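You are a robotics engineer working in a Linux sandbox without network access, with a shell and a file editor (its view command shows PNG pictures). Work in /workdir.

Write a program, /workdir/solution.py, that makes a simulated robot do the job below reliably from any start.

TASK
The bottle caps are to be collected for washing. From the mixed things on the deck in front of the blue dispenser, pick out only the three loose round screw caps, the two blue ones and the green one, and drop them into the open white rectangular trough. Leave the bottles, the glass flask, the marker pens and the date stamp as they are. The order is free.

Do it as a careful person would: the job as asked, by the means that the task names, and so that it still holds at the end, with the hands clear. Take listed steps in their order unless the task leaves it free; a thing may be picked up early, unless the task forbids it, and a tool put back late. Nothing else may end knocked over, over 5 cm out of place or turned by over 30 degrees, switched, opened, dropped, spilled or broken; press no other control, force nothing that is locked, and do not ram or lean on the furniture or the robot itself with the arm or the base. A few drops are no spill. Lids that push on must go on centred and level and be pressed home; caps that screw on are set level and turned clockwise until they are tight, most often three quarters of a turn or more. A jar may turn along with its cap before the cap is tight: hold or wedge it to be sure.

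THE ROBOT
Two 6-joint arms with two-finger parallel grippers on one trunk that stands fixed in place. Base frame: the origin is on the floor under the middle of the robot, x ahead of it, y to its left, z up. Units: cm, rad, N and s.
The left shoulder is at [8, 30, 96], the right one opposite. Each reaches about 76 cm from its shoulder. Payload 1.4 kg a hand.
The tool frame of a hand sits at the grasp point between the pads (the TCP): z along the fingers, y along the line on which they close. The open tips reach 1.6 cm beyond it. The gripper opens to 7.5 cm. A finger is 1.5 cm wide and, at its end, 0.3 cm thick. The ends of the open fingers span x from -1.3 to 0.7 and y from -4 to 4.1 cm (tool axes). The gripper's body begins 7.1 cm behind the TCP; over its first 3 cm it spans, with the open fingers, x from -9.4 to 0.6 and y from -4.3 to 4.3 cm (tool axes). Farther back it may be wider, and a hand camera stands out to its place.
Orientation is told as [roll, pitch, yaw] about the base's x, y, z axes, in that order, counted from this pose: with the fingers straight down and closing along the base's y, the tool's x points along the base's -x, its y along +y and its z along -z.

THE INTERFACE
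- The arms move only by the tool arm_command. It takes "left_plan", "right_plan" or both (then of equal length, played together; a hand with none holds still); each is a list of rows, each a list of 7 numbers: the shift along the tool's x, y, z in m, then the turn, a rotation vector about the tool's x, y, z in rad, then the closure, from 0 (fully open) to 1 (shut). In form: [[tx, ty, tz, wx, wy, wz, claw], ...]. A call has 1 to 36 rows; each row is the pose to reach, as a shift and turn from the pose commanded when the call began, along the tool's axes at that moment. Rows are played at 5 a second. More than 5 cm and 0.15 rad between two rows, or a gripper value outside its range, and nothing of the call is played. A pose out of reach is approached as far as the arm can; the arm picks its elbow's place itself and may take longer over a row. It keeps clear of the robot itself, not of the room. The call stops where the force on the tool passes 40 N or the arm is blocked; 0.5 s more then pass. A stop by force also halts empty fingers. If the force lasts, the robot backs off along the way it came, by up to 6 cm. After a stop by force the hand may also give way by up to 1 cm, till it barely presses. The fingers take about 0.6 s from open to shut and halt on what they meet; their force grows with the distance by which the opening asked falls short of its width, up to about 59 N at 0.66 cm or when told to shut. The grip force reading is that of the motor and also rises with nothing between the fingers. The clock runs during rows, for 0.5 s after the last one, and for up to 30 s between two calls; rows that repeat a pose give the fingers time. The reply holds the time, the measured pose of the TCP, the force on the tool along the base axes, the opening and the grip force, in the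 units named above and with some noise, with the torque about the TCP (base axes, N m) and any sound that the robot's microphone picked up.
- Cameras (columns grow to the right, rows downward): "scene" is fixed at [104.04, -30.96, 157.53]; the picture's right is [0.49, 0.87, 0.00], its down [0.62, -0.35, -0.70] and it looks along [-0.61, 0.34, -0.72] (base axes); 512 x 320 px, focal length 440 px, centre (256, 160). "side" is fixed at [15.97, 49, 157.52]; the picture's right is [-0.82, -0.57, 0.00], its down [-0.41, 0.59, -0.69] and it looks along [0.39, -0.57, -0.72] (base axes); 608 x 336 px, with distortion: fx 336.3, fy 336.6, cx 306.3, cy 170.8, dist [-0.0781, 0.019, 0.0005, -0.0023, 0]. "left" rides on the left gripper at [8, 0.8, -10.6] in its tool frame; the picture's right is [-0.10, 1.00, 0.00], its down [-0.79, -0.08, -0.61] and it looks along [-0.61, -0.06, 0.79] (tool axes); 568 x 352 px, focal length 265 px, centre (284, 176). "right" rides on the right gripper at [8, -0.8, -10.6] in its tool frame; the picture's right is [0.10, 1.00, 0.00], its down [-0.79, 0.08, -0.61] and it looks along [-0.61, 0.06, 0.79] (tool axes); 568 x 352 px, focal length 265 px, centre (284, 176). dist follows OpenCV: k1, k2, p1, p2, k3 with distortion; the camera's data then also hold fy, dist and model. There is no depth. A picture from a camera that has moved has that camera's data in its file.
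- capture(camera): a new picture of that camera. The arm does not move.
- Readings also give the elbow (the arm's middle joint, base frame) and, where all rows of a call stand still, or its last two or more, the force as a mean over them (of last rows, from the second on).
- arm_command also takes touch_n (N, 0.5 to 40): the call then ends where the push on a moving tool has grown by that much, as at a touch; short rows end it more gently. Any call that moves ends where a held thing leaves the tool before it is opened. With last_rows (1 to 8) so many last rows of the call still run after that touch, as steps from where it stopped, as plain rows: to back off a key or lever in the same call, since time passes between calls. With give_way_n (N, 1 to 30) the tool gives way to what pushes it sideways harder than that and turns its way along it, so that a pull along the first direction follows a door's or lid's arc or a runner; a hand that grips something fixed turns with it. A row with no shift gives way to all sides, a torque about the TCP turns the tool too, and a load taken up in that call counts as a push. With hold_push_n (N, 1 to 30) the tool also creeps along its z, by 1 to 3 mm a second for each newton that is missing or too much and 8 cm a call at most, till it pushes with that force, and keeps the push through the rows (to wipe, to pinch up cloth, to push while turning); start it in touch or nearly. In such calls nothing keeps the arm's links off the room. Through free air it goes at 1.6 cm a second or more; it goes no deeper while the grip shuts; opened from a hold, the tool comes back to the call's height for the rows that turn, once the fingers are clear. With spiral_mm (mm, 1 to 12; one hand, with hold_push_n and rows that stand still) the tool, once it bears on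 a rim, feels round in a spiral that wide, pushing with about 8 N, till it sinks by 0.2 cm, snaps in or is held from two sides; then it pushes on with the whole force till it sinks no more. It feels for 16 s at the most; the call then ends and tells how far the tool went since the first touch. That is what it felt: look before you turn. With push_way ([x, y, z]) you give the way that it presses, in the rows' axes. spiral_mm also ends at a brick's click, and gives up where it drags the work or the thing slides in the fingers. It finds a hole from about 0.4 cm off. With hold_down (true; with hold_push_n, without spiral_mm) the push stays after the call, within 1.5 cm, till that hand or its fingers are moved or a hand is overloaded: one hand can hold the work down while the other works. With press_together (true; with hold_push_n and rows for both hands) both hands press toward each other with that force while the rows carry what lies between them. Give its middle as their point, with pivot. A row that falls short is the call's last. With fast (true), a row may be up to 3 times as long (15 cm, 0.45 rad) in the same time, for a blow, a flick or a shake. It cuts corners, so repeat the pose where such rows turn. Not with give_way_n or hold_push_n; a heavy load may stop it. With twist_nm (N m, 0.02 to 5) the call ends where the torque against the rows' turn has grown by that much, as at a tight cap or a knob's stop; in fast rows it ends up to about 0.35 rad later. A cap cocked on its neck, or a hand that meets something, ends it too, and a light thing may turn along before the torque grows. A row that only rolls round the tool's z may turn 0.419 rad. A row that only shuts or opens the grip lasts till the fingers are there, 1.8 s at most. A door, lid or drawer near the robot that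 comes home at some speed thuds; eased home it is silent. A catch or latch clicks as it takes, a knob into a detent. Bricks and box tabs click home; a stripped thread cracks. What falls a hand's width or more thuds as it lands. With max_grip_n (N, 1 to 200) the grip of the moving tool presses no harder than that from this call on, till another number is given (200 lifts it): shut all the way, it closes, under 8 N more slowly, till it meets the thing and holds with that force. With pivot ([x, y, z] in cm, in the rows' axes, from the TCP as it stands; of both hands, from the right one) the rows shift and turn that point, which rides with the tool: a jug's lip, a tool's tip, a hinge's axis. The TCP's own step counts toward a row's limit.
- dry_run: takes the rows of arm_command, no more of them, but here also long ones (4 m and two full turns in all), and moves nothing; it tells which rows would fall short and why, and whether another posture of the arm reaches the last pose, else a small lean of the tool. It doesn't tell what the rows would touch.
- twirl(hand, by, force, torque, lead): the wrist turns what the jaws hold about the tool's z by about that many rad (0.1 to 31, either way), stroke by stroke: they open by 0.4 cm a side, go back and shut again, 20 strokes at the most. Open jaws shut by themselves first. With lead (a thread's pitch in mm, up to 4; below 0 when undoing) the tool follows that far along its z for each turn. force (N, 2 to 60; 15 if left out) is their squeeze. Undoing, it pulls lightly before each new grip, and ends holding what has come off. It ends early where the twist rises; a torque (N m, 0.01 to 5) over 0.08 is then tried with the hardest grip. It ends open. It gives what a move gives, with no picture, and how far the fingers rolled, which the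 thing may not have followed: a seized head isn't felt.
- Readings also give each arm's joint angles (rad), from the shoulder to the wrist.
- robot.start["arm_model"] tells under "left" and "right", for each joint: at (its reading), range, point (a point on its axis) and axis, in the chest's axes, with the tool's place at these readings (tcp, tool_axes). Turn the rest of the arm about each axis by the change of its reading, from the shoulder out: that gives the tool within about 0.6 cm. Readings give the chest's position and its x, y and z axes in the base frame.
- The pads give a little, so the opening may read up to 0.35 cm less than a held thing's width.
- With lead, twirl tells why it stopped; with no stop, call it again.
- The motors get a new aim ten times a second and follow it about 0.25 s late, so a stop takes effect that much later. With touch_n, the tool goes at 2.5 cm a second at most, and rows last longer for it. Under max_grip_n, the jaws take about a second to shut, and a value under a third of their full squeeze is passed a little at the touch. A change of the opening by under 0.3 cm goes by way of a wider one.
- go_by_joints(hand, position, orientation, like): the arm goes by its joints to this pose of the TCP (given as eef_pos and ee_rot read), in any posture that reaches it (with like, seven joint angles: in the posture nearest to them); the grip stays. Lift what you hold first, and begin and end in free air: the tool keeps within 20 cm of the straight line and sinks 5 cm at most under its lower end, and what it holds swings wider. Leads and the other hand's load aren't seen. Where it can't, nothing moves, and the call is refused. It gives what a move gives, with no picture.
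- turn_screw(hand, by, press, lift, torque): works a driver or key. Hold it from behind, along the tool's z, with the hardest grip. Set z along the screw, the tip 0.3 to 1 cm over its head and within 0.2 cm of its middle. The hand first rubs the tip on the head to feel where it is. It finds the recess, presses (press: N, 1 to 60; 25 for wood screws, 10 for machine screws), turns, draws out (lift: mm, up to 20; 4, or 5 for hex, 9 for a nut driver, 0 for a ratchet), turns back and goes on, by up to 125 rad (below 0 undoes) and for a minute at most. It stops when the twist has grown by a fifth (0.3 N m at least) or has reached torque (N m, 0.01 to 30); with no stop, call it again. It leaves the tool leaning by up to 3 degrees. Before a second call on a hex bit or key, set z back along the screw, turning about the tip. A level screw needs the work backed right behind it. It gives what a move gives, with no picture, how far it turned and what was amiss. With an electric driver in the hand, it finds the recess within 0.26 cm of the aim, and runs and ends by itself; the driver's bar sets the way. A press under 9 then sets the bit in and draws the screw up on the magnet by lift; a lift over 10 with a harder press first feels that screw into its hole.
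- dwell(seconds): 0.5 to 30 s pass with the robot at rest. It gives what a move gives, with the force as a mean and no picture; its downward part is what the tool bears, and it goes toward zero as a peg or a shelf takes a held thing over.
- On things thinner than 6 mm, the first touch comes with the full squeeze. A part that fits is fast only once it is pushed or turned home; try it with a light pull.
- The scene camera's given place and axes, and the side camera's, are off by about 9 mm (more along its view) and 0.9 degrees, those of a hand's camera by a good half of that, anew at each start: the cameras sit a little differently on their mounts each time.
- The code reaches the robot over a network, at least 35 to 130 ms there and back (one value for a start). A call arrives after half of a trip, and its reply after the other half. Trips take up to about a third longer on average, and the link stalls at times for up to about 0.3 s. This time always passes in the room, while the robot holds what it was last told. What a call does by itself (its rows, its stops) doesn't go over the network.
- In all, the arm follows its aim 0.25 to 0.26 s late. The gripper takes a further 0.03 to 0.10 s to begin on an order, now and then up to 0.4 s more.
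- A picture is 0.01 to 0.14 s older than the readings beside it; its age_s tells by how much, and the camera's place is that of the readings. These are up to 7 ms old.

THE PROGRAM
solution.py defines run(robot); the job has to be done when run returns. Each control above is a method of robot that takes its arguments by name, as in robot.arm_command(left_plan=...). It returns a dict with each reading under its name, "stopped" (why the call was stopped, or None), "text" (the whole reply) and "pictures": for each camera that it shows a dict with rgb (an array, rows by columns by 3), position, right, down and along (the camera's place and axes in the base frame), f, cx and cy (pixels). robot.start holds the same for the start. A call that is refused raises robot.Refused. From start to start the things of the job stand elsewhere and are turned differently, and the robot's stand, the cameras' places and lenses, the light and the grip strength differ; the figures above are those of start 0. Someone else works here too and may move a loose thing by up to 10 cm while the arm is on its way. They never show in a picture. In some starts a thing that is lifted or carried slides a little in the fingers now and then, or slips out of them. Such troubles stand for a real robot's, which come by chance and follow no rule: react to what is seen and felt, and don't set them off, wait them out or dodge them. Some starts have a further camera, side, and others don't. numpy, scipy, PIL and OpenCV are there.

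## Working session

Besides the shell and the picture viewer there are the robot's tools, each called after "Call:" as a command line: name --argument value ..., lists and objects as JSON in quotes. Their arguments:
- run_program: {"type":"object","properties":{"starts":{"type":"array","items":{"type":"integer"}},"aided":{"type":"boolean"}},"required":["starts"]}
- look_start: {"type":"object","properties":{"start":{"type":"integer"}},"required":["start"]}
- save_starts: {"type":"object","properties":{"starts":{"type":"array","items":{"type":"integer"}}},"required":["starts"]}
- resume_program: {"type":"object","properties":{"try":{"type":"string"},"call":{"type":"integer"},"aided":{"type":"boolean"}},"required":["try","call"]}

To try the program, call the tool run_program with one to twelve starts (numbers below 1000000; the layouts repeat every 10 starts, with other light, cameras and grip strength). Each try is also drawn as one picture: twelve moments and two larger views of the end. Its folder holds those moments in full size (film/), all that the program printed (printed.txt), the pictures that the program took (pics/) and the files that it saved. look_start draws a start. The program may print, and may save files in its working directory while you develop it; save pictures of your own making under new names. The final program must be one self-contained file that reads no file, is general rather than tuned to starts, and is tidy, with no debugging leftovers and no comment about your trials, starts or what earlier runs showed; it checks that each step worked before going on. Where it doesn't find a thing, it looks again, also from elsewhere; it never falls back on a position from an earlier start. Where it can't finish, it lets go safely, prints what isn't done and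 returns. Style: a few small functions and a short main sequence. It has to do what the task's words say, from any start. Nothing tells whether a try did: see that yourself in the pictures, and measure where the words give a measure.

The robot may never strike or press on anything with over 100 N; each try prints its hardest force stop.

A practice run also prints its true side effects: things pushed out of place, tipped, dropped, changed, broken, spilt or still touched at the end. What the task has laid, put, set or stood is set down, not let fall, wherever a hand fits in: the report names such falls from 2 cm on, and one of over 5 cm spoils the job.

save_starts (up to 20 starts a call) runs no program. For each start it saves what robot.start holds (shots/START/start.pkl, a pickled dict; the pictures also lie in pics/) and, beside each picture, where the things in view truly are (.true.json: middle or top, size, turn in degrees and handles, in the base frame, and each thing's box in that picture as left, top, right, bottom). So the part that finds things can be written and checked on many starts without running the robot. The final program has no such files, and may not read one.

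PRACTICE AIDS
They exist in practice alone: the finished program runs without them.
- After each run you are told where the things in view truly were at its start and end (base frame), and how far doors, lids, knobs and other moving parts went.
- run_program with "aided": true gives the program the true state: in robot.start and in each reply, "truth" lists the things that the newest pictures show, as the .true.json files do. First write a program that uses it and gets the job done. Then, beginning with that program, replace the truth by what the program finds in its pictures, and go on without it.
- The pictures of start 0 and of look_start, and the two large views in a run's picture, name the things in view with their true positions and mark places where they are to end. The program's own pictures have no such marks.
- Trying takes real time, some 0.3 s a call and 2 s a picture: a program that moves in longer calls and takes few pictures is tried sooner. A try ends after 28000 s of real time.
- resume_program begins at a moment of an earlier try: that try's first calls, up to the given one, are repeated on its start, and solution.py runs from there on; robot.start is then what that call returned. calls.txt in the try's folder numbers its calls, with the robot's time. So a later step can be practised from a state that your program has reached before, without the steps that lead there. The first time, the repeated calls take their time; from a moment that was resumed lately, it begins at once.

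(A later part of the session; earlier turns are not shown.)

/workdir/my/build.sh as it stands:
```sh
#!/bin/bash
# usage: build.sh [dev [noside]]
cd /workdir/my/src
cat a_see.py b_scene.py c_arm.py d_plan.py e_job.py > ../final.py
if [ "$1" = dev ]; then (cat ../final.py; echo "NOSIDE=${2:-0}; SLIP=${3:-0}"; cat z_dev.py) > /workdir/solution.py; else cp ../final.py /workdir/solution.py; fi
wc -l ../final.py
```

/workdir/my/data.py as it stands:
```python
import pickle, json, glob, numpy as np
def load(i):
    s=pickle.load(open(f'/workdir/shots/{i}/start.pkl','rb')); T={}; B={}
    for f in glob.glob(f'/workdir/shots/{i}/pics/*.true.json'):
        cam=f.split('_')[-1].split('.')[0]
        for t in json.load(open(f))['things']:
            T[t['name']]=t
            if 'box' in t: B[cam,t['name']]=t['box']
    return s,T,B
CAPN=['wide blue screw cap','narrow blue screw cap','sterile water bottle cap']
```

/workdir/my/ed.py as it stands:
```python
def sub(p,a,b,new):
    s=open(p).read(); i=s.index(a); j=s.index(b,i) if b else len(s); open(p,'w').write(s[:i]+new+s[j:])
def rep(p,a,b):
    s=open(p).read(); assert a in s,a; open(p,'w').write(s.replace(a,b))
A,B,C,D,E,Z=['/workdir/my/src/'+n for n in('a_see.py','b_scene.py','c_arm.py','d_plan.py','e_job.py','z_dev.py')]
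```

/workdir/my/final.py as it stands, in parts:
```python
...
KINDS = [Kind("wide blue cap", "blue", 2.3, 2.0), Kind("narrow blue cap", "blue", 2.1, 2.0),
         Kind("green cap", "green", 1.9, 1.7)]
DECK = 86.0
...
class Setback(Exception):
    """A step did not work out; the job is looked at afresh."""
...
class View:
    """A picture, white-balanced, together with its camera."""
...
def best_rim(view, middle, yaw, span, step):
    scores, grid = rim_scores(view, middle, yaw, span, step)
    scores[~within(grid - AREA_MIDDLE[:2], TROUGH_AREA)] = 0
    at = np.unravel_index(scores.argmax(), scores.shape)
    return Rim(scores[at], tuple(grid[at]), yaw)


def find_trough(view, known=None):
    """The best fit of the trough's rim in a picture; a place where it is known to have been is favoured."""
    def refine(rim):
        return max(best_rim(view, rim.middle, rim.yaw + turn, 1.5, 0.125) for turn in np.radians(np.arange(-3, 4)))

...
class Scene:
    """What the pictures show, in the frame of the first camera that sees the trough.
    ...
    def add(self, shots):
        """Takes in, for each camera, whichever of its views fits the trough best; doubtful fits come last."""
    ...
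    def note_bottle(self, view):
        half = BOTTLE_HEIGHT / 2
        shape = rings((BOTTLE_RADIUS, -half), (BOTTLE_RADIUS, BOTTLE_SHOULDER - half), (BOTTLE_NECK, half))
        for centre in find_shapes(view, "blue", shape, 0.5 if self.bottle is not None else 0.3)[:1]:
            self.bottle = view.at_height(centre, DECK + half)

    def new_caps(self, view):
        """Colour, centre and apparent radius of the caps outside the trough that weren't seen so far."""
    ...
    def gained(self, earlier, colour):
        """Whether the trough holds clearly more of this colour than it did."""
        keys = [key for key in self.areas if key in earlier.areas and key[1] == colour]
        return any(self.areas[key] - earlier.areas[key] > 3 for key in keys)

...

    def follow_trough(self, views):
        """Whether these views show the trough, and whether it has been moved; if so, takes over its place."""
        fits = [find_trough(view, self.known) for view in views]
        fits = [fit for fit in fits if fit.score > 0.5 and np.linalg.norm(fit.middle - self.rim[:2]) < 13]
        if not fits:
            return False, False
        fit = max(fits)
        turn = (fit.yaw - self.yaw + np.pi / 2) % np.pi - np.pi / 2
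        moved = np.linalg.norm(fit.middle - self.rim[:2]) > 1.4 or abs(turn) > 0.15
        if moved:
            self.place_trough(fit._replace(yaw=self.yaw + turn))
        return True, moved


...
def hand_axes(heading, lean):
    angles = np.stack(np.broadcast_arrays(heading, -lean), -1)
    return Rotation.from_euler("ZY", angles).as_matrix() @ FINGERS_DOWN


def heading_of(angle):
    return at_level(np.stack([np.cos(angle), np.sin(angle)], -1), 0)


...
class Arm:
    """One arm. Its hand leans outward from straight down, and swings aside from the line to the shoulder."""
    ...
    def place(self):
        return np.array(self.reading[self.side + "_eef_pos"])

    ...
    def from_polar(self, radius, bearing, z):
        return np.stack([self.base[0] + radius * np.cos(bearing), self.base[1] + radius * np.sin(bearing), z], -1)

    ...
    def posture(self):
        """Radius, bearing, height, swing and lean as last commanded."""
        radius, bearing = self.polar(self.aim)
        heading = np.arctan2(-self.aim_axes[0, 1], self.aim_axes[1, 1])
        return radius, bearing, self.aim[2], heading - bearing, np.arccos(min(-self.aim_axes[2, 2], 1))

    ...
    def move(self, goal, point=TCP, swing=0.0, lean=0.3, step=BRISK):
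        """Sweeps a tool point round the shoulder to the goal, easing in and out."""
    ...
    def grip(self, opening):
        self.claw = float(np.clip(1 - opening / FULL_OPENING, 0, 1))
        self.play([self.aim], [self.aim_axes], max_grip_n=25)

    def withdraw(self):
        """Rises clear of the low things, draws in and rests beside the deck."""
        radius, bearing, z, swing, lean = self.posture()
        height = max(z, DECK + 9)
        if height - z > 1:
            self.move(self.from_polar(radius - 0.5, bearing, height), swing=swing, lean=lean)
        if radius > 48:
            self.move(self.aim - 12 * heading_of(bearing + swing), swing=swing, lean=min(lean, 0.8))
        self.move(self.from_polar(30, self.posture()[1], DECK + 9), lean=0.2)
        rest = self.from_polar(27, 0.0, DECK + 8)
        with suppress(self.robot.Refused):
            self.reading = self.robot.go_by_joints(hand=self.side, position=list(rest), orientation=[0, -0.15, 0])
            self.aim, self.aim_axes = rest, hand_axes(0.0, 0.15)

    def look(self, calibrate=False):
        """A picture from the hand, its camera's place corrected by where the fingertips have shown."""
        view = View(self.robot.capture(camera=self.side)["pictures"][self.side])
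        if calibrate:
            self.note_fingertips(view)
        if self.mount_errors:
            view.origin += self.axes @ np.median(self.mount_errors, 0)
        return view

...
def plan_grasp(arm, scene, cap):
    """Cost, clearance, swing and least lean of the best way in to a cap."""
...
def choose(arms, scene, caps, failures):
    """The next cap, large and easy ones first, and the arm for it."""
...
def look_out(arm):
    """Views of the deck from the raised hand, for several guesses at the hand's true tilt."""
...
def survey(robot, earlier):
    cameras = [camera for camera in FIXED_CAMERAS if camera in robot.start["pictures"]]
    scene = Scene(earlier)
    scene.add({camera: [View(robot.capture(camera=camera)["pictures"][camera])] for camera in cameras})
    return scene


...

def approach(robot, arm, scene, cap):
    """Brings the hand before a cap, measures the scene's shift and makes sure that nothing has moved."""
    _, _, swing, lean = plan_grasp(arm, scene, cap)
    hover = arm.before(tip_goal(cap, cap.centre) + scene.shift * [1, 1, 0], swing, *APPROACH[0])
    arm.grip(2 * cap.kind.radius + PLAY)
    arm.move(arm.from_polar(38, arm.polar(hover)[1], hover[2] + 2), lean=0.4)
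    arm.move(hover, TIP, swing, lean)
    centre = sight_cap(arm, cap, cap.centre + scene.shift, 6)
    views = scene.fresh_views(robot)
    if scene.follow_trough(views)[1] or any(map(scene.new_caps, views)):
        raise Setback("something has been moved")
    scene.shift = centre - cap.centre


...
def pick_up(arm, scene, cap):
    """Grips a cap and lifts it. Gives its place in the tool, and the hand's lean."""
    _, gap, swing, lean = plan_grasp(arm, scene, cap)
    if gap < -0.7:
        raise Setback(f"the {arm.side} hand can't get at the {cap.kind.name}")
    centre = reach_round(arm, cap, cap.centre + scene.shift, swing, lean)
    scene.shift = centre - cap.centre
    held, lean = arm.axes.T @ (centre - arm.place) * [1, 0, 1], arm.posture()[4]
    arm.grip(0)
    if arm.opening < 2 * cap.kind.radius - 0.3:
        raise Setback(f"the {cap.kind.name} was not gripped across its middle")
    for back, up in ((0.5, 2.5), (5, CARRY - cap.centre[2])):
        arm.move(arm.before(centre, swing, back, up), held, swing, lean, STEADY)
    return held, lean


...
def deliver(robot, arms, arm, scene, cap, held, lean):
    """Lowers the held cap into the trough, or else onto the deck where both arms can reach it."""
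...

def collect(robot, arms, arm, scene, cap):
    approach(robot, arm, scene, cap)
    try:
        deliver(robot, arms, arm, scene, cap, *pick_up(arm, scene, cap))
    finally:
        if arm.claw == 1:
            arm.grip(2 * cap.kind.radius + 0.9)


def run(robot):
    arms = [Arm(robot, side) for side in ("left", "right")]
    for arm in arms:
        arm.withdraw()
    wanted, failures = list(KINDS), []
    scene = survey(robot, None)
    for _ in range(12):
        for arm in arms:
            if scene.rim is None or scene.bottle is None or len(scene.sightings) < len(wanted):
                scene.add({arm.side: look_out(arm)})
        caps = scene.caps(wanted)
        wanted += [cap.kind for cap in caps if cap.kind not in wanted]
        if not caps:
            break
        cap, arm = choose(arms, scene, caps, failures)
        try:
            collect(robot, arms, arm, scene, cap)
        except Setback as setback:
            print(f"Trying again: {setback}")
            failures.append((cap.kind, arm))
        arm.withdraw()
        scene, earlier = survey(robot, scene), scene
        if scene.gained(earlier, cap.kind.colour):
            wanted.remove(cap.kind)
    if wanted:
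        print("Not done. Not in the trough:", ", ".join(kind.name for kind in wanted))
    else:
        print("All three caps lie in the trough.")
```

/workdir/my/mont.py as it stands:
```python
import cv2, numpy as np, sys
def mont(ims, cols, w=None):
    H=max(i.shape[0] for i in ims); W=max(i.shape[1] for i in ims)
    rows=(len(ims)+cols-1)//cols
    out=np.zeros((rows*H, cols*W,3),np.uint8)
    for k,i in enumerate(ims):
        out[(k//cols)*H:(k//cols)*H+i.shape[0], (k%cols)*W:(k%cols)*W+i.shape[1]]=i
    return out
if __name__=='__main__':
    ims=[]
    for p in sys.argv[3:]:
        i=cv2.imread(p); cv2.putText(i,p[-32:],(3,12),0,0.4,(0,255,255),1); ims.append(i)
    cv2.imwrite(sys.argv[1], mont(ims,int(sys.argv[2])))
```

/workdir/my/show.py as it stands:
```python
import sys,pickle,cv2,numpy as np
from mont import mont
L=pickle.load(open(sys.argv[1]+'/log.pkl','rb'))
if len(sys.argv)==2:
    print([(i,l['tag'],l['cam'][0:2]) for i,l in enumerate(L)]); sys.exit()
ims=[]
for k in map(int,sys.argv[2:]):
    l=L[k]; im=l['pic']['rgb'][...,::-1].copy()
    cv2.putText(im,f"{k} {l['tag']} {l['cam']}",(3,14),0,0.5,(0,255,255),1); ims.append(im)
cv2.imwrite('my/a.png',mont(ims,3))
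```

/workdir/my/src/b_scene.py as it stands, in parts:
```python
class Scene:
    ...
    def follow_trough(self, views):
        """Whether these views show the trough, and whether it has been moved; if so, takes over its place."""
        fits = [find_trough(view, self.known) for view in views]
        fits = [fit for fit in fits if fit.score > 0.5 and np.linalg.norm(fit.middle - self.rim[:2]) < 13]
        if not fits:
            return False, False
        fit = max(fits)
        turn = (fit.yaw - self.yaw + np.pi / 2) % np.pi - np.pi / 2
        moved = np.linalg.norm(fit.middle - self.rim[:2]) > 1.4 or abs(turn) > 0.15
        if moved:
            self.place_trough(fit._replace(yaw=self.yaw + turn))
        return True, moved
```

```bash
cd /workdir && cat > /tmp/e6.py <<'E'
import sys; sys.path.insert(0,'/workdir/my')
from ed import *
rep(B,'''        """Whether these views show the trough, and whether it has been moved; if so, takes over its place."""
''','''        """Keeps track of bottle and trough. Tells whether the trough shows, and whether it has been moved."""
        for view in views:
            self.note_bottle(view)
''')
rep(B,'def follow_trough','def follow')
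s=open(E).read().replace('follow_trough','follow'); open(E,'w').write(s)
sub(C,'    def withdraw(self):','    def look(','''    def draw_in(self):
        radius, bearing, z, swing, lean = self.posture()
        height = max(z, DECK + 9)
        if height - z > 1:
            self.move(self.from_polar(radius - 0.5, bearing, height), swing=swing, lean=lean)
        if radius > 48:
            self.move(self.aim - 12 * heading_of(bearing + swing), swing=swing, lean=min(lean, 0.8))
        self.move(self.from_polar(30, self.posture()[1], DECK + 9), lean=0.2)

    def withdraw(self):
        """Rises clear of the low things, draws in and rests beside the deck."""
        try:
            self.draw_in()
        except Setback:
            self.draw_in()
        rest = self.from_polar(27, 0.0, DECK + 8)
        with suppress(self.robot.Refused):
            self.reading = self.robot.go_by_joints(hand=self.side, position=list(rest), orientation=[0, -0.15, 0])
            self.aim, self.aim_axes = rest, hand_axes(0.0, 0.15)

''')
rep(E,'''def approach(robot, arm, scene, cap):''','''def way_in(arm, scene, cap, least_gap):
    _, gap, swing, lean = plan_grasp(arm, scene, cap)
    if gap < least_gap:
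        raise Setback(f"the {arm.side} hand can't get at the {cap.kind.name}")
    return swing, lean


def approach(robot, arm, scene, cap):''')
rep(E,'''    _, _, swing, lean = plan_grasp(arm, scene, cap)
''','''    swing, lean = way_in(arm, scene, cap, -2)
''')
rep(E,'''    _, gap, swing, lean = plan_grasp(arm, scene, cap)
    if gap < -0.7:
        raise Setback(f"the {arm.side} hand can't get at the {cap.kind.name}")
    centre = reach_round''','''    swing, lean = way_in(arm, scene, cap, -0.7)
    centre = reach_round''')
sub(E,'def collect(',None,'''def collect(robot, arms, arm, scene, cap):
    approach(robot, arm, scene, cap)
    try:
        deliver(robot, arms, arm, scene, cap, *pick_up(arm, scene, cap))
    finally:
        if arm.claw == 1:
            arm.grip(2 * cap.kind.radius + 0.9)


def collect_all(robot, arms, wanted):
    """Works till no loose cap is seen; strikes a cap off the wanted ones once it shows in the trough."""
    scene, failures = survey(robot, None), []
    for _ in range(12):
        for arm in arms:
            if scene.rim is None or scene.bottle is None or len(scene.sightings) < len(wanted):
                scene.add({arm.side: look_out(arm)})
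        caps = scene.caps(wanted)
        wanted += [cap.kind for cap in caps if cap.kind not in wanted]
        if not caps:
            return
        cap, arm = choose(arms, scene, caps, failures)
        try:
            collect(robot, arms, arm, scene, cap)
        except Setback as setback:
            print(f"Trying again: {setback}")
            failures.append((cap.kind, arm))
        arm.withdraw()
        scene, earlier = survey(robot, scene), scene
        if scene.gained(earlier, cap.kind.colour):
            wanted.remove(cap.kind)


def run(robot):
    arms, wanted = [Arm(robot, side) for side in ("left", "right")], list(KINDS)
    try:
        for arm in arms:
            arm.withdraw()
        collect_all(robot, arms, wanted)
    except (Setback, robot.Refused) as trouble:
        print(f"Giving up: {trouble}")
    if wanted:
        print("Not done. Not seen in the trough:", ", ".join(kind.name for kind in wanted))
    else:
        print("All three caps lie in the trough.")
''')
E
python3 /tmp/e6.py && my/build.sh dev 1 && python3 -m pyflakes my/final.py 2>&1 | head
```

```text
865 ../final.py
python3.13: No module named pyflakes
```

Call:
run_program --starts '[4,12,16,27,76,58]'

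```text
start 4: the program ran to its end; ended at 233 s after 126 calls; force stops 0; side effects: none; picture: runs/020_start4/film.png
truly, at the start (base frame, cm): wide blue screw cap middle [68.0, 6.0, 87.0], turned 0.0 degrees; white reagent trough middle [71.8, -11.1, 88.0], turned 81.0 degrees; narrow blue screw cap middle [62.0, -4.0, 87.0], turned 0.0 degrees; sterile water bottle cap middle [73.0, -23.0, 86.8], turned 0.0 degrees; blue marker pen middle [62.0, -39.8, 86.9], turned 10.0 degrees; blue marker cap middle [62.9, -44.9, 86.9], turned 10.0 degrees; blue bottle middle [71.1, 18.4, 94.6], turned 94.0 degrees; black marker cap middle [80.2, -21.6, 86.9], turned 20.0 degrees; black marker pen middle [82.0, -26.5, 86.9], turned 20.0 degrees
truly, at the end (base frame, cm): wide blue screw cap middle [70.2, -13.8, 87.4], turned -24.0 degrees; white reagent trough middle [71.8, -11.1, 88.0], turned 81.0 degrees; narrow blue screw cap middle [71.0, -7.4, 87.4], turned -6.0 degrees; sterile water bottle cap middle [72.5, -11.6, 88.3], turned -9.0 degrees; blue marker pen middle [62.0, -39.8, 86.9], turned 10.0 degrees; blue marker cap middle [62.9, -44.9, 86.9], turned 10.0 degrees; blue bottle middle [71.1, 18.4, 94.6], turned 94.0 degrees
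truly, parts that move: dispenser plate carrier slides from 0 (shut) to 148 (open) mm: 0 at the start, 0 to 0 on the way, 0 at the end; blue pump cover turns from 0 (shut) to 95 (open) degrees: -0 at the start, -0 to -0 on the way, -0 at the end
Setting the wide blue cap down: the left hand can't get at the trough well
All three caps lie in the trough.

start 12: the program ran to its end; ended at 189 s after 102 calls; force stops 0; side effects: none; picture: runs/020_start12/film.png
truly, at the start (base frame, cm): wide blue screw cap middle [63.0, 11.0, 87.0], turned 0.0 degrees; white reagent trough middle [69.2, -4.2, 88.0], turned 108.0 degrees; narrow blue screw cap middle [57.0, 1.0, 87.0], turned 0.0 degrees; sterile water bottle cap middle [68.0, -18.0, 86.8], turned 0.0 degrees; blue marker pen middle [57.0, -34.8, 86.9], turned 10.0 degrees; blue marker cap middle [57.9, -39.9, 86.9], turned 10.0 degrees; blue bottle middle [63.6, 28.1, 94.6], turned -33.0 degrees; small blue-capped bottle middle [74.8, 39.6, 90.6], turned 53.0 degrees; black marker cap middle [75.2, -16.6, 86.9], turned 20.0 degrees; black marker pen middle [77.0, -21.5, 86.9], turned 20.0 degrees; tall glass flask middle [82.8, 27.7, 98.5], turned 0.0 degrees
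truly, at the end (base frame, cm): wide blue screw cap middle [66.7, -1.5, 87.4], turned -9.0 degrees; white reagent trough middle [69.2, -4.2, 88.0], turned 108.0 degrees; narrow blue screw cap middle [67.6, -7.6, 88.5], turned -72.0 degrees; sterile water bottle cap middle [71.1, -7.0, 87.2], turned 9.0 degrees; blue marker pen middle [57.0, -34.8, 86.9], turned 10.0 degrees; blue marker cap middle [57.9, -39.9, 86.9], turned 10.0 degrees; blue bottle middle [63.6, 28.1, 94.6], turned -33.0 degrees; small blue-capped bottle middle [74.8, 39.6, 90.6], turned 53.0 degrees; black marker cap middle [75.2, -16.6, 86.9], turned 20.0 degrees
truly, parts that move: dispenser plate carrier slides from 0 (shut) to 148 (open) mm: 0 at the start, 0 to 0 on the way, 0 at the end; blue pump cover turns from 0 (shut) to 95 (open) degrees: -0 at the start, -0 to -0 on the way, -0 at the end
All three caps lie in the trough.

start 16: the program ran to its end; ended at 230 s after 130 calls; force stops 0; side effects: none; picture: runs/020_start16/film.png
truly, at the start (base frame, cm): wide blue screw cap middle [68.0, 11.0, 87.0], turned 0.0 degrees; white reagent trough middle [73.2, -4.1, 88.0], turned -119.0 degrees; narrow blue screw cap middle [62.0, 1.0, 87.0], turned 0.0 degrees; sterile water bottle cap middle [73.0, -18.0, 86.8], turned 0.0 degrees; blue marker pen middle [62.0, -34.8, 86.9], turned 10.0 degrees; blue marker cap middle [62.9, -39.9, 86.9], turned 10.0 degrees; blue bottle middle [74.1, 28.7, 94.6], turned 82.0 degrees; black marker cap middle [80.2, -16.6, 86.9], turned 20.0 degrees; black marker pen middle [82.0, -21.5, 86.9], turned 20.0 degrees
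truly, at the end (base frame, cm): wide blue screw cap middle [71.4, -5.6, 87.4], turned -10.0 degrees; white reagent trough middle [73.2, -4.1, 88.0], turned -119.0 degrees; narrow blue screw cap middle [74.8, -1.3, 87.4], turned 22.0 degrees; sterile water bottle cap middle [72.9, -3.5, 89.2], turned 14.0 degrees; blue marker pen middle [62.0, -34.8, 86.9], turned 10.0 degrees; blue marker cap middle [62.9, -39.9, 86.9], turned 10.0 degrees; blue bottle middle [74.1, 28.7, 94.6], turned 82.0 degrees
truly, parts that move: dispenser plate carrier slides from 0 (shut) to 148 (open) mm: 0 at the start, 0 to 0 on the way, 0 at the end; blue pump cover turns from 0 (shut) to 95 (open) degrees: -0 at the start, -0 to -0 on the way, -0 at the end
Setting the wide blue cap down: the left hand can't get at the trough well
All three caps lie in the trough.

start 27: the program ran to its end; ended at 256 s after 138 calls; force stops 0; side effects: none; picture: runs/020_start27/film.png
truly, at the start (base frame, cm): wide blue screw cap middle [68.0, 6.0, 87.0], turned 0.0 degrees; white reagent trough middle [74.0, -6.8, 88.0], turned -150.0 degrees; narrow blue screw cap middle [62.0, -4.0, 87.0], turned 0.0 degrees; sterile water bottle cap middle [73.0, -23.0, 86.8], turned 0.0 degrees; blue marker pen middle [62.0, -39.8, 86.9], turned 10.0 degrees; blue marker cap middle [62.9, -44.9, 86.9], turned 10.0 degrees; blue bottle middle [75.2, 23.6, 94.6], turned 155.0 degrees; black marker cap middle [80.2, -21.6, 86.9], turned 20.0 degrees; small blue-capped bottle middle [80.9, 34.6, 90.6], turned 127.0 degrees; black marker pen middle [82.0, -26.5, 86.9], turned 20.0 degrees
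truly, at the end (base frame, cm): wide blue screw cap middle [76.3, -4.5, 87.4], turned -36.0 degrees; white reagent trough middle [74.0, -6.8, 88.0], turned -150.0 degrees; narrow blue screw cap middle [71.4, -6.8, 87.4], turned -6.0 degrees; sterile water bottle cap middle [76.6, -8.0, 88.3], turned 5.0 degrees; blue marker pen middle [62.0, -39.8, 86.9], turned 10.0 degrees; blue marker cap middle [62.9, -44.9, 86.9], turned 10.0 degrees; blue bottle middle [75.2, 23.6, 94.6], turned 155.0 degrees
truly, parts that move: dispenser plate carrier slides from 0 (shut) to 148 (open) mm: 0 at the start, 0 to 0 on the way, 0 at the end; blue pump cover turns from 0 (shut) to 95 (open) degrees: -0 at the start, -0 to -0 on the way, -0 at the end
Trying again: something has been moved
Setting the wide blue cap down: the left hand can't get at the trough well
All three caps lie in the trough.

start 76: the program ran to its end; ended at 238 s after 126 calls; force stops 0; side effects: none; picture: runs/020_start76/film.png
truly, at the start (base frame, cm): wide blue screw cap middle [68.0, 11.0, 87.0], turned 0.0 degrees; white reagent trough middle [73.2, -4.1, 88.0], turned -119.0 degrees; narrow blue screw cap middle [62.0, 1.0, 87.0], turned 0.0 degrees; sterile water bottle cap middle [73.0, -18.0, 86.8], turned 0.0 degrees; blue marker pen middle [62.0, -34.8, 86.9], turned 10.0 degrees; blue marker cap middle [62.9, -39.9, 86.9], turned 10.0 degrees; blue bottle middle [74.1, 28.7, 94.6], turned 82.0 degrees; black marker cap middle [80.2, -16.6, 86.9], turned 20.0 degrees; black marker pen middle [82.0, -21.5, 86.9], turned 20.0 degrees
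truly, at the end (base frame, cm): wide blue screw cap middle [71.2, -5.7, 87.4], turned -16.0 degrees; white reagent trough middle [73.2, -4.1, 88.0], turned -119.0 degrees; narrow blue screw cap middle [73.9, -2.1, 87.4], turned 27.0 degrees; sterile water bottle cap middle [75.1, -6.6, 88.3], turned 54.0 degrees; blue marker pen middle [62.0, -34.8, 86.9], turned 10.0 degrees; blue marker cap middle [62.9, -39.9, 86.9], turned 10.0 degrees; blue bottle middle [74.1, 28.7, 94.6], turned 82.0 degrees
truly, parts that move: dispenser plate carrier slides from 0 (shut) to 148 (open) mm: 0 at the start, 0 to 0 on the way, 0 at the end; blue pump cover turns from 0 (shut) to 95 (open) degrees: -0 at the start, -0 to -0 on the way, -0 at the end
Setting the wide blue cap down: the left hand can't get at the trough well
All three caps lie in the trough.

start 58: the program ran to its end; ended at 175 s after 100 calls; force stops 0; side effects: none; picture: runs/020_start58/film.png
truly, at the start (base frame, cm): wide blue screw cap middle [63.0, 11.0, 87.0], turned 0.0 degrees; white reagent trough middle [68.3, -4.3, 88.0], turned -75.0 degrees; narrow blue screw cap middle [57.0, 1.0, 87.0], turned 0.0 degrees; sterile water bottle cap middle [68.0, -18.0, 86.8], turned 0.0 degrees; blue marker pen middle [57.0, -34.8, 86.9], turned 10.0 degrees; blue marker cap middle [57.9, -39.9, 86.9], turned 10.0 degrees; blue bottle middle [70.4, 22.4, 94.6], turned 89.0 degrees; black marker cap middle [75.2, -16.6, 86.9], turned 20.0 degrees; black marker pen middle [77.0, -21.5, 86.9], turned 20.0 degrees; tall glass flask middle [82.8, 27.7, 98.5], turned 0.0 degrees
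truly, at the end (base frame, cm): wide blue screw cap middle [67.2, -1.7, 87.4], turned -9.0 degrees; white reagent trough middle [68.3, -4.3, 88.0], turned -75.0 degrees; narrow blue screw cap middle [67.5, -8.0, 87.4], turned -12.0 degrees; sterile water bottle cap middle [70.6, -5.1, 88.3], turned -29.0 degrees; blue marker pen middle [57.0, -34.8, 86.9], turned 10.0 degrees; blue marker cap middle [57.9, -39.9, 86.9], turned 10.0 degrees; blue bottle middle [70.4, 22.4, 94.6], turned 89.0 degrees; black marker cap middle [75.2, -16.6, 86.9], turned 20.0 degrees
truly, parts that move: dispenser plate carrier slides from 0 (shut) to 148 (open) mm: 0 at the start, 0 to 0 on the way, 0 at the end; blue pump cover turns from 0 (shut) to 95 (open) degrees: -0 at the start, -0 to -0 on the way, -0 at the end
All three caps lie in the trough.
```

```bash
cd /workdir && grep -E 'survey|look_out|SETBACK|choose' runs/020_start27/dev.txt | cut -c1-290; grep -c look_out runs/020*/dev.txt; grep -h 'refit' runs/020*/dev.txt | awk '{$1="";$2="";print}' | tr '\n' ';' | cut -c1-1200; python3 my/show.py runs/020_start27 0 1 2 3 4 5
```

```text
  10.5 survey  offs {'scene': array([0., 0., 0.])} areas [0. 0.] bottle None sight [('blue', array([62.47, -5.53]), 1.96), ('blue', array([68.51,  4.43]), 2.11), ('green', array([ 73.41, -24.59]), 1.59)]
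  20.2 look_out  
  32.7 look_out  
  32.7 choose (wide blue cap@[68.51  4.43 87.  ], left) | caps (wide blue cap@[68.51  4.43 87.  ], narrow blue cap@[62.47 -5.53 87.  ], green cap@[ 73.41 -24.59  86.85]) grasp (0.65, 1.79, 0.00, 0.80) drops (inf, 3.21)
  45.7 approach SETBACK something has been moved
  53.8 survey  offs {'scene': array([0., 0., 0.])} areas [0. 0.] bottle [77.06 24.74 94.65] sight [('blue', array([62.46, -5.53]), 1.96), ('blue', array([68.5 ,  4.43]), 2.11), ('green', array([ 73.4 , -24.59]), 1.58)]
  53.8 choose (narrow blue cap@[62.46 -5.53 87.  ], right) | caps (wide blue cap@[68.5   4.43 87.  ], narrow blue cap@[62.46 -5.53 87.  ], green cap@[ 73.4  -24.59  86.85]) grasp (0.54, 2.18, 0.00, 0.80) drops (inf, 2.83)
 101.3 survey  offs {'scene': array([0., 0., 0.])} areas [13.25  0.  ] bottle [77.06 24.74 94.65] sight [('blue', array([68.5 ,  4.43]), 2.11), ('green', array([ 73.4 , -24.61]), 1.57)]
 101.3 choose (wide blue cap@[68.5   4.43 87.  ], left) | caps (wide blue cap@[68.5   4.43 87.  ], green cap@[ 73.4  -24.61  86.85]) grasp (0.62, 2.03, 0.00, 0.80) drops (inf, 7.04)
 148.6 survey  offs {'scene': array([0., 0., 0.])} areas [13.25  0.  ] bottle [77.06 24.74 94.65] sight [('blue', array([60.58,  1.86]), 2.12), ('green', array([ 73.4 , -24.61]), 1.58)]
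 148.6 choose (wide blue cap@[60.58  1.86 87.  ], right) | caps (wide blue cap@[60.58  1.86 87.  ], green cap@[ 73.4  -24.61  86.85]) grasp (0.55, 2.18, 0.00, 0.80) drops (inf, 6.73)
 203.4 survey  offs {'scene': array([0., 0., 0.])} areas [32.25  0.  ] bottle [77.06 24.74 94.65] sight [('green', array([ 73.43, -24.6 ]), 1.6)]
 203.4 choose (green cap@[ 73.43 -24.6   86.85], right) | caps (green cap@[ 73.43 -24.6   86.85]) grasp (0.69, 1.54, 0.00, 0.80) drops (18.79, 13.22)
 255.7 survey  offs {'scene': array([0., 0., 0.])} areas [34.75  6.5 ] bottle [77.06 24.74 94.65] sight []
runs/020_start12/dev.txt:2
runs/020_start16/dev.txt:1
runs/020_start27/dev.txt:2
runs/020_start4/dev.txt:1
runs/020_start58/dev.txt:1
runs/020_start76/dev.txt:1
  0.55 [-0.38 0.34 0.21];  0.65 [-0.28 0.36 0.25];  0.58 [ 0.28 -0.18 -0.35];  0.64 [ 0.09 -0.22 -0.19];  0.60 [ 0.18 -0.65 -0.11];  0.65 [-0.03 -0.65 0.08];  0.52 [ 1.13 -0.61 -0. ];  0.51 [ 1.25 -0.37 0.29];  0.52 [ 0.18 -0.13 0.16];  0.62 [ 0.62 -0.08 0.12];  0.53 [-0.56 0.17 0.01];  0.75 [-0.21 0.3 0.35];  0.55 [-0.54 -0.06 0.19];  0.69 [-0.22 -0.28 0.04];  0.55 [-0. -0.15 -0.08];  0.80 [ 0.01 -0.38 -0.15];  0.78 [-0.61 -0.28 -0.01];  0.78 [-0.41 -0.35 0.03];  0.55 [ 0.37 -1.25 -0.27];  0.61 [ 0.29 -1.3 -0.24];  0.57 [ 4.19 -1.39 0.48];  0.58 [ 0.19 -0.78 -0.03];  0.54 [-0.16 0.24 -0.05];  0.64 [-0.23 0.11 -0.14];  0.60 [-0.27 -0.22 0.11];  0.63 [-0.02 -0.26 0.24];  0.58 [ 0.73 -0.44 -0.36];  0.59 [ 0.7 -0.32 -0.19];  0.56 [-0.22 0.23 -0.07];  0.65 [-0.3 0.26 0.11];  0.49 [-0.22 -0.48 0.18];  0.56 [-0.17 -0.21 0.45];  0.51 [ 0.35 0.16 -0.58];  0.77 [-0.25 -0.15 0.11];  0.70 [-0.79 -0.85 0. ];  0.76 [-0.7 -0.89 0.27];
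```

View /workdir/my/a.png

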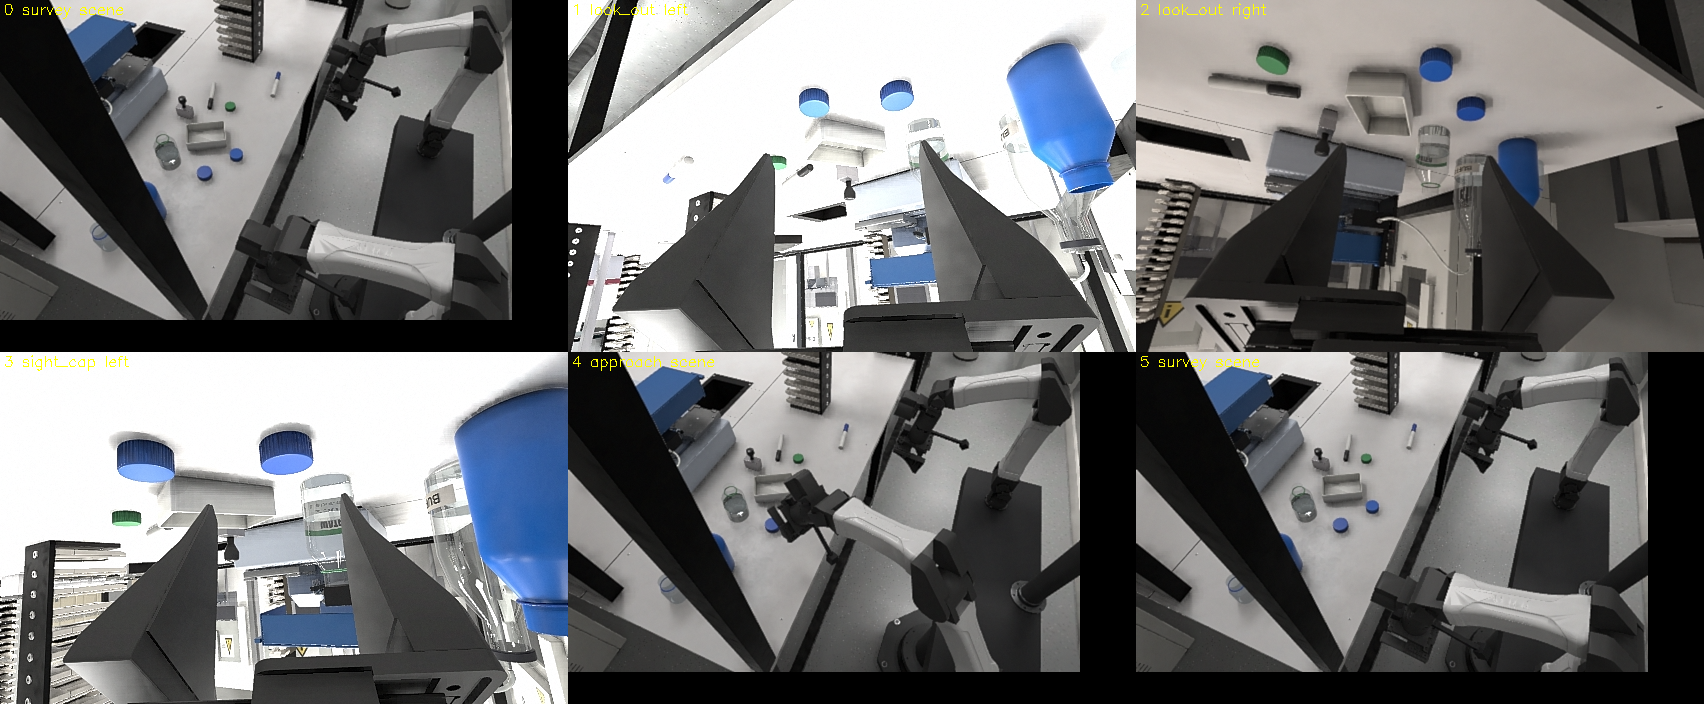

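```bash
cd /workdir && OMP_NUM_THREADS=1 python3 - <<'E'
import sys,pickle; sys.path.insert(0,'my')
from final import *
from data import *
np.set_printoptions(precision=2,suppress=True)
L=pickle.load(open('runs/020_start27/log.pkl','rb'))
sc=Scene(); sc.add({'scene':[View(L[0]['pic'])]}); print(sc.known)
v=View(L[4]['pic']); print(find_trough(v,sc.known), sc.new_caps(v))
print([best_rim(v,sc.known.middle,sc.yaw+t,1.5,.125) for t in (0,)])
S=[]
for i in range(80):
    s,T,B=load(i)
    for k in('left','right','scene','side'):
        rgb=np.asarray(s['pictures'][k]['rgb']); f=(rgb.min(2)>=250).mean()
        if f>0.03: S.append((i,k,round(float(f),2)))
print(S)
print(sorted([(round(float(np.percentile(np.asarray(load(i)[0]['pictures'][k]['rgb']).mean(2),90))),i,k) for i in range(80) for k in('left','right','scene','side')])[:12])
E
```

```text
Rim(score=np.float32(0.52295876), middle=(np.float64(74.49896500211038), np.float64(-8.257756039482777)), yaw=np.float64(0.5410520681182421))
Rim(score=np.float32(0.5149177), middle=(np.float64(75.78471595316356), np.float64(-7.485198927117695)), yaw=np.float64(0.5410520681182421)) []
[Rim(score=np.float32(0.41491765), middle=(np.float64(75.78471595316356), np.float64(-7.485198927117695)), yaw=np.float64(0.5410520681182421))]
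[(3, 'left', 0.04), (7, 'left', 0.08), (24, 'left', 0.09), (27, 'left', 0.21), (32, 'right', 0.14), (33, 'left', 0.05), (47, 'left', 0.05), (56, 'left', 0.03), (64, 'left', 0.08), (64, 'right', 0.1), (66, 'left', 0.04), (73, 'left', 0.06), (76, 'right', 0.08)]
[(116, 50, 'scene'), (118, 19, 'side'), (119, 9, 'side'), (121, 45, 'side'), (121, 65, 'scene'), (123, 67, 'left'), (127, 42, 'scene'), (128, 13, 'side'), (128, 17, 'scene'), (128, 34, 'scene'), (128, 48, 'scene'), (128, 77, 'left')]
```

```bash
cd /workdir && cat > /tmp/e7.py <<'E'
import sys; sys.path.insert(0,'/workdir/my')
from ed import *
rep(A,'rim.yaw + turn, 1.5, 0.125)','rim.yaw + turn, 1, 0.125)')
rep(B,'self.rim[:2]) > 1.4 or','self.rim[:2]) > 1.5 or')
E
python3 /tmp/e7.py && my/build.sh dev
```

```text
865 ../final.py
```

Call:
run_program --starts '[32,64,76,33,73]' --aided true

```text
start 32: the program ran to its end; ended at 167 s after 106 calls; force stops 0; side effects: none; picture: runs/021_start32/film.png
truly, at the start (base frame, cm): wide blue screw cap middle [63.0, 11.0, 87.0], turned 0.0 degrees; white reagent trough middle [69.2, -4.2, 88.0], turned 108.0 degrees; narrow blue screw cap middle [57.0, 1.0, 87.0], turned 0.0 degrees; sterile water bottle cap middle [68.0, -18.0, 86.8], turned 0.0 degrees; blue marker pen middle [57.0, -34.8, 86.9], turned 10.0 degrees; blue marker cap middle [57.9, -39.9, 86.9], turned 10.0 degrees; blue bottle middle [63.6, 28.1, 94.6], turned -33.0 degrees; small blue-capped bottle middle [74.8, 39.6, 90.6], turned 53.0 degrees; black marker cap middle [75.2, -16.6, 86.9], turned 20.0 degrees; black marker pen middle [77.0, -21.5, 86.9], turned 20.0 degrees; tall glass flask middle [82.8, 27.7, 98.5], turned 0.0 degrees
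truly, at the end (base frame, cm): wide blue screw cap middle [67.7, -1.8, 87.4], turned -8.0 degrees; white reagent trough middle [69.2, -4.2, 88.0], turned 108.0 degrees; narrow blue screw cap middle [69.1, -7.5, 87.4], turned -9.0 degrees; sterile water bottle cap middle [71.4, -3.3, 88.3], turned -75.0 degrees; blue marker pen middle [57.0, -34.8, 86.9], turned 10.0 degrees; blue marker cap middle [57.9, -39.9, 86.9], turned 10.0 degrees; blue bottle middle [63.6, 28.1, 94.6], turned -33.0 degrees; small blue-capped bottle middle [74.8, 39.6, 90.6], turned 53.0 degrees; black marker cap middle [75.2, -16.6, 86.9], turned 20.0 degrees
truly, parts that move: dispenser plate carrier slides from 0 (shut) to 148 (open) mm: 0 at the start, 0 to 0 on the way, 0 at the end; blue pump cover turns from 0 (shut) to 95 (open) degrees: -0 at the start, -0 to -0 on the way, -0 at the end
All three caps lie in the trough.
RESULT ok W[ 2.75  0.68 87.4 ]/0 N[-3.11  1.11 87.4 ]/0 G[ 0.18 -2.37 88.3 ]/90

start 64: the program ran to its end; ended at 226 s after 139 calls; force stops 0; side effects: none; picture: runs/021_start64/film.png
truly, at the start (base frame, cm): wide blue screw cap middle [68.0, 6.0, 87.0], turned 0.0 degrees; white reagent trough middle [71.8, -11.1, 88.0], turned 81.0 degrees; narrow blue screw cap middle [62.0, -4.0, 87.0], turned 0.0 degrees; sterile water bottle cap middle [73.0, -23.0, 86.8], turned 0.0 degrees; blue marker pen middle [62.0, -39.8, 86.9], turned 10.0 degrees; blue marker cap middle [62.9, -44.9, 86.9], turned 10.0 degrees; blue bottle middle [71.1, 18.4, 94.6], turned 94.0 degrees; black marker cap middle [80.2, -21.6, 86.9], turned 20.0 degrees; black marker pen middle [82.0, -26.5, 86.9], turned 20.0 degrees
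truly, at the end (base frame, cm): wide blue screw cap middle [70.5, -14.0, 87.4], turned -25.0 degrees; white reagent trough middle [71.8, -11.1, 88.0], turned 81.0 degrees; narrow blue screw cap middle [71.2, -7.4, 87.4], turned -6.0 degrees; sterile water bottle cap middle [73.0, -9.8, 88.3], turned 16.0 degrees; blue marker pen middle [62.0, -39.8, 86.9], turned 10.0 degrees; blue marker cap middle [62.9, -44.9, 86.9], turned 10.0 degrees; blue bottle middle [71.1, 18.4, 94.6], turned 94.0 degrees
truly, parts that move: dispenser plate carrier slides from 0 (shut) to 148 (open) mm: 0 at the start, 0 to 0 on the way, 0 at the end; blue pump cover turns from 0 (shut) to 95 (open) degrees: -0 at the start, -0 to -0 on the way, -0 at the end
Setting the wide blue cap down: the left hand can't get at the trough well
All three caps lie in the trough.
RESULT ok W[-3.07  0.83 87.4 ]/0 N[ 3.56  1.17 87.4 ]/0 G[ 1.47 -0.98 88.3 ]/43

start 76: the program ran to its end; ended at 246 s after 145 calls; force stops 0; side effects: none; picture: runs/021_start76/film.png
truly, at the start (base frame, cm): wide blue screw cap middle [68.0, 11.0, 87.0], turned 0.0 degrees; white reagent trough middle [73.2, -4.1, 88.0], turned -119.0 degrees; narrow blue screw cap middle [62.0, 1.0, 87.0], turned 0.0 degrees; sterile water bottle cap middle [73.0, -18.0, 86.8], turned 0.0 degrees; blue marker pen middle [62.0, -34.8, 86.9], turned 10.0 degrees; blue marker cap middle [62.9, -39.9, 86.9], turned 10.0 degrees; blue bottle middle [74.1, 28.7, 94.6], turned 82.0 degrees; black marker cap middle [80.2, -16.6, 86.9], turned 20.0 degrees; black marker pen middle [82.0, -21.5, 86.9], turned 20.0 degrees
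truly, at the end (base frame, cm): wide blue screw cap middle [71.7, -6.1, 87.4], turned -18.0 degrees; white reagent trough middle [73.4, -4.0, 88.0], turned -119.0 degrees; narrow blue screw cap middle [76.3, -1.2, 87.4], turned -102.0 degrees; sterile water bottle cap middle [72.4, -1.9, 88.4], turned -146.0 degrees; blue marker pen middle [62.0, -34.8, 86.9], turned 10.0 degrees; blue marker cap middle [62.9, -39.9, 86.9], turned 10.0 degrees; blue bottle middle [74.1, 28.7, 94.6], turned 82.0 degrees
truly, parts that move: dispenser plate carrier slides from 0 (shut) to 148 (open) mm: 0 at the start, 0 to 0 on the way, 0 at the end; blue pump cover turns from 0 (shut) to 95 (open) degrees: -0 at the start, -0 to -0 on the way, -0 at the end
Setting the wide blue cap down: the left hand can't get at the trough well
All three caps lie in the trough.
RESULT ok W[ 2.66 -0.47 87.4 ]/0 N[-3.85  1.18 87.4 ]/180 G[-1.35 -1.89 88.4 ]/125

start 33: the program ran to its end; ended at 196 s after 118 calls; force stops 0; side effects: none; picture: runs/021_start33/film.png
truly, at the start (base frame, cm): wide blue screw cap middle [68.0, 16.0, 87.0], turned 0.0 degrees; white reagent trough middle [73.2, 0.6, 88.0], turned -156.0 degrees; narrow blue screw cap middle [62.0, 6.0, 87.0], turned 0.0 degrees; sterile water bottle cap middle [73.0, -13.0, 86.8], turned 0.0 degrees; blue marker pen middle [62.0, -29.8, 86.9], turned 10.0 degrees; blue marker cap middle [62.9, -34.9, 86.9], turned 10.0 degrees; blue bottle middle [71.1, 24.4, 94.6], turned 176.0 degrees; black marker pen middle [82.0, -16.5, 86.9], turned 20.0 degrees; black marker cap middle [80.2, -11.6, 86.9], turned 20.0 degrees
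truly, at the end (base frame, cm): wide blue screw cap middle [74.7, 2.4, 87.4], turned -51.0 degrees; white reagent trough middle [73.2, 0.6, 88.0], turned -156.0 degrees; narrow blue screw cap middle [70.9, -0.1, 87.4], turned -3.0 degrees; sterile water bottle cap middle [69.8, 0.1, 89.2], turned 7.0 degrees; blue marker pen middle [62.0, -29.8, 86.9], turned 10.0 degrees; blue marker cap middle [62.9, -34.9, 86.9], turned 10.0 degrees; blue bottle middle [71.1, 24.4, 94.6], turned 176.0 degrees
truly, parts that move: dispenser plate carrier slides from 0 (shut) to 148 (open) mm: 0 at the start, 0 to 0 on the way, 0 at the end; blue pump cover turns from 0 (shut) to 95 (open) degrees: -0 at the start, -0 to -0 on the way, -0 at the end
Trying again: something has been moved
All three caps lie in the trough.
RESULT ok W[-2.1  -1.03 87.4 ]/0 N[ 2.39 -0.3  87.4 ]/0 G[ 3.31 -0.93 89.2 ]/0

start 73: the program ran to its end; ended at 185 s after 113 calls; force stops 0; side effects: none; picture: runs/021_start73/film.png
truly, at the start (base frame, cm): wide blue screw cap middle [68.0, 16.0, 87.0], turned 0.0 degrees; white reagent trough middle [73.2, 0.6, 88.0], turned -156.0 degrees; narrow blue screw cap middle [62.0, 6.0, 87.0], turned 0.0 degrees; sterile water bottle cap middle [73.0, -13.0, 86.8], turned 0.0 degrees; blue marker pen middle [62.0, -29.8, 86.9], turned 10.0 degrees; blue marker cap middle [62.9, -34.9, 86.9], turned 10.0 degrees; blue bottle middle [71.1, 24.4, 94.6], turned 176.0 degrees; black marker pen middle [82.0, -16.5, 86.9], turned 20.0 degrees; black marker cap middle [80.2, -11.6, 86.9], turned 20.0 degrees
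truly, at the end (base frame, cm): wide blue screw cap middle [72.3, -1.1, 87.4], turned -55.0 degrees; white reagent trough middle [73.2, 0.6, 88.0], turned -156.0 degrees; narrow blue screw cap middle [76.1, 1.1, 87.4], turned 13.0 degrees; sterile water bottle cap middle [68.7, 0.8, 88.5], turned 96.0 degrees; blue marker pen middle [62.0, -29.8, 86.9], turned 10.0 degrees; blue marker cap middle [62.9, -34.9, 86.9], turned 10.0 degrees; blue bottle middle [71.1, 24.4, 94.6], turned 176.0 degrees
truly, parts that move: dispenser plate carrier slides from 0 (shut) to 148 (open) mm: 0 at the start, 0 to 0 on the way, 0 at the end; blue pump cover turns from 0 (shut) to 95 (open) degrees: -0 at the start, -0 to -0 on the way, -0 at the end
All three caps lie in the trough.
RESULT ok W[ 1.51  1.19 87.4 ]/0 N[-2.85  0.72 87.4 ]/0 G[ 4.03 -2.01 88.5 ]/116
```

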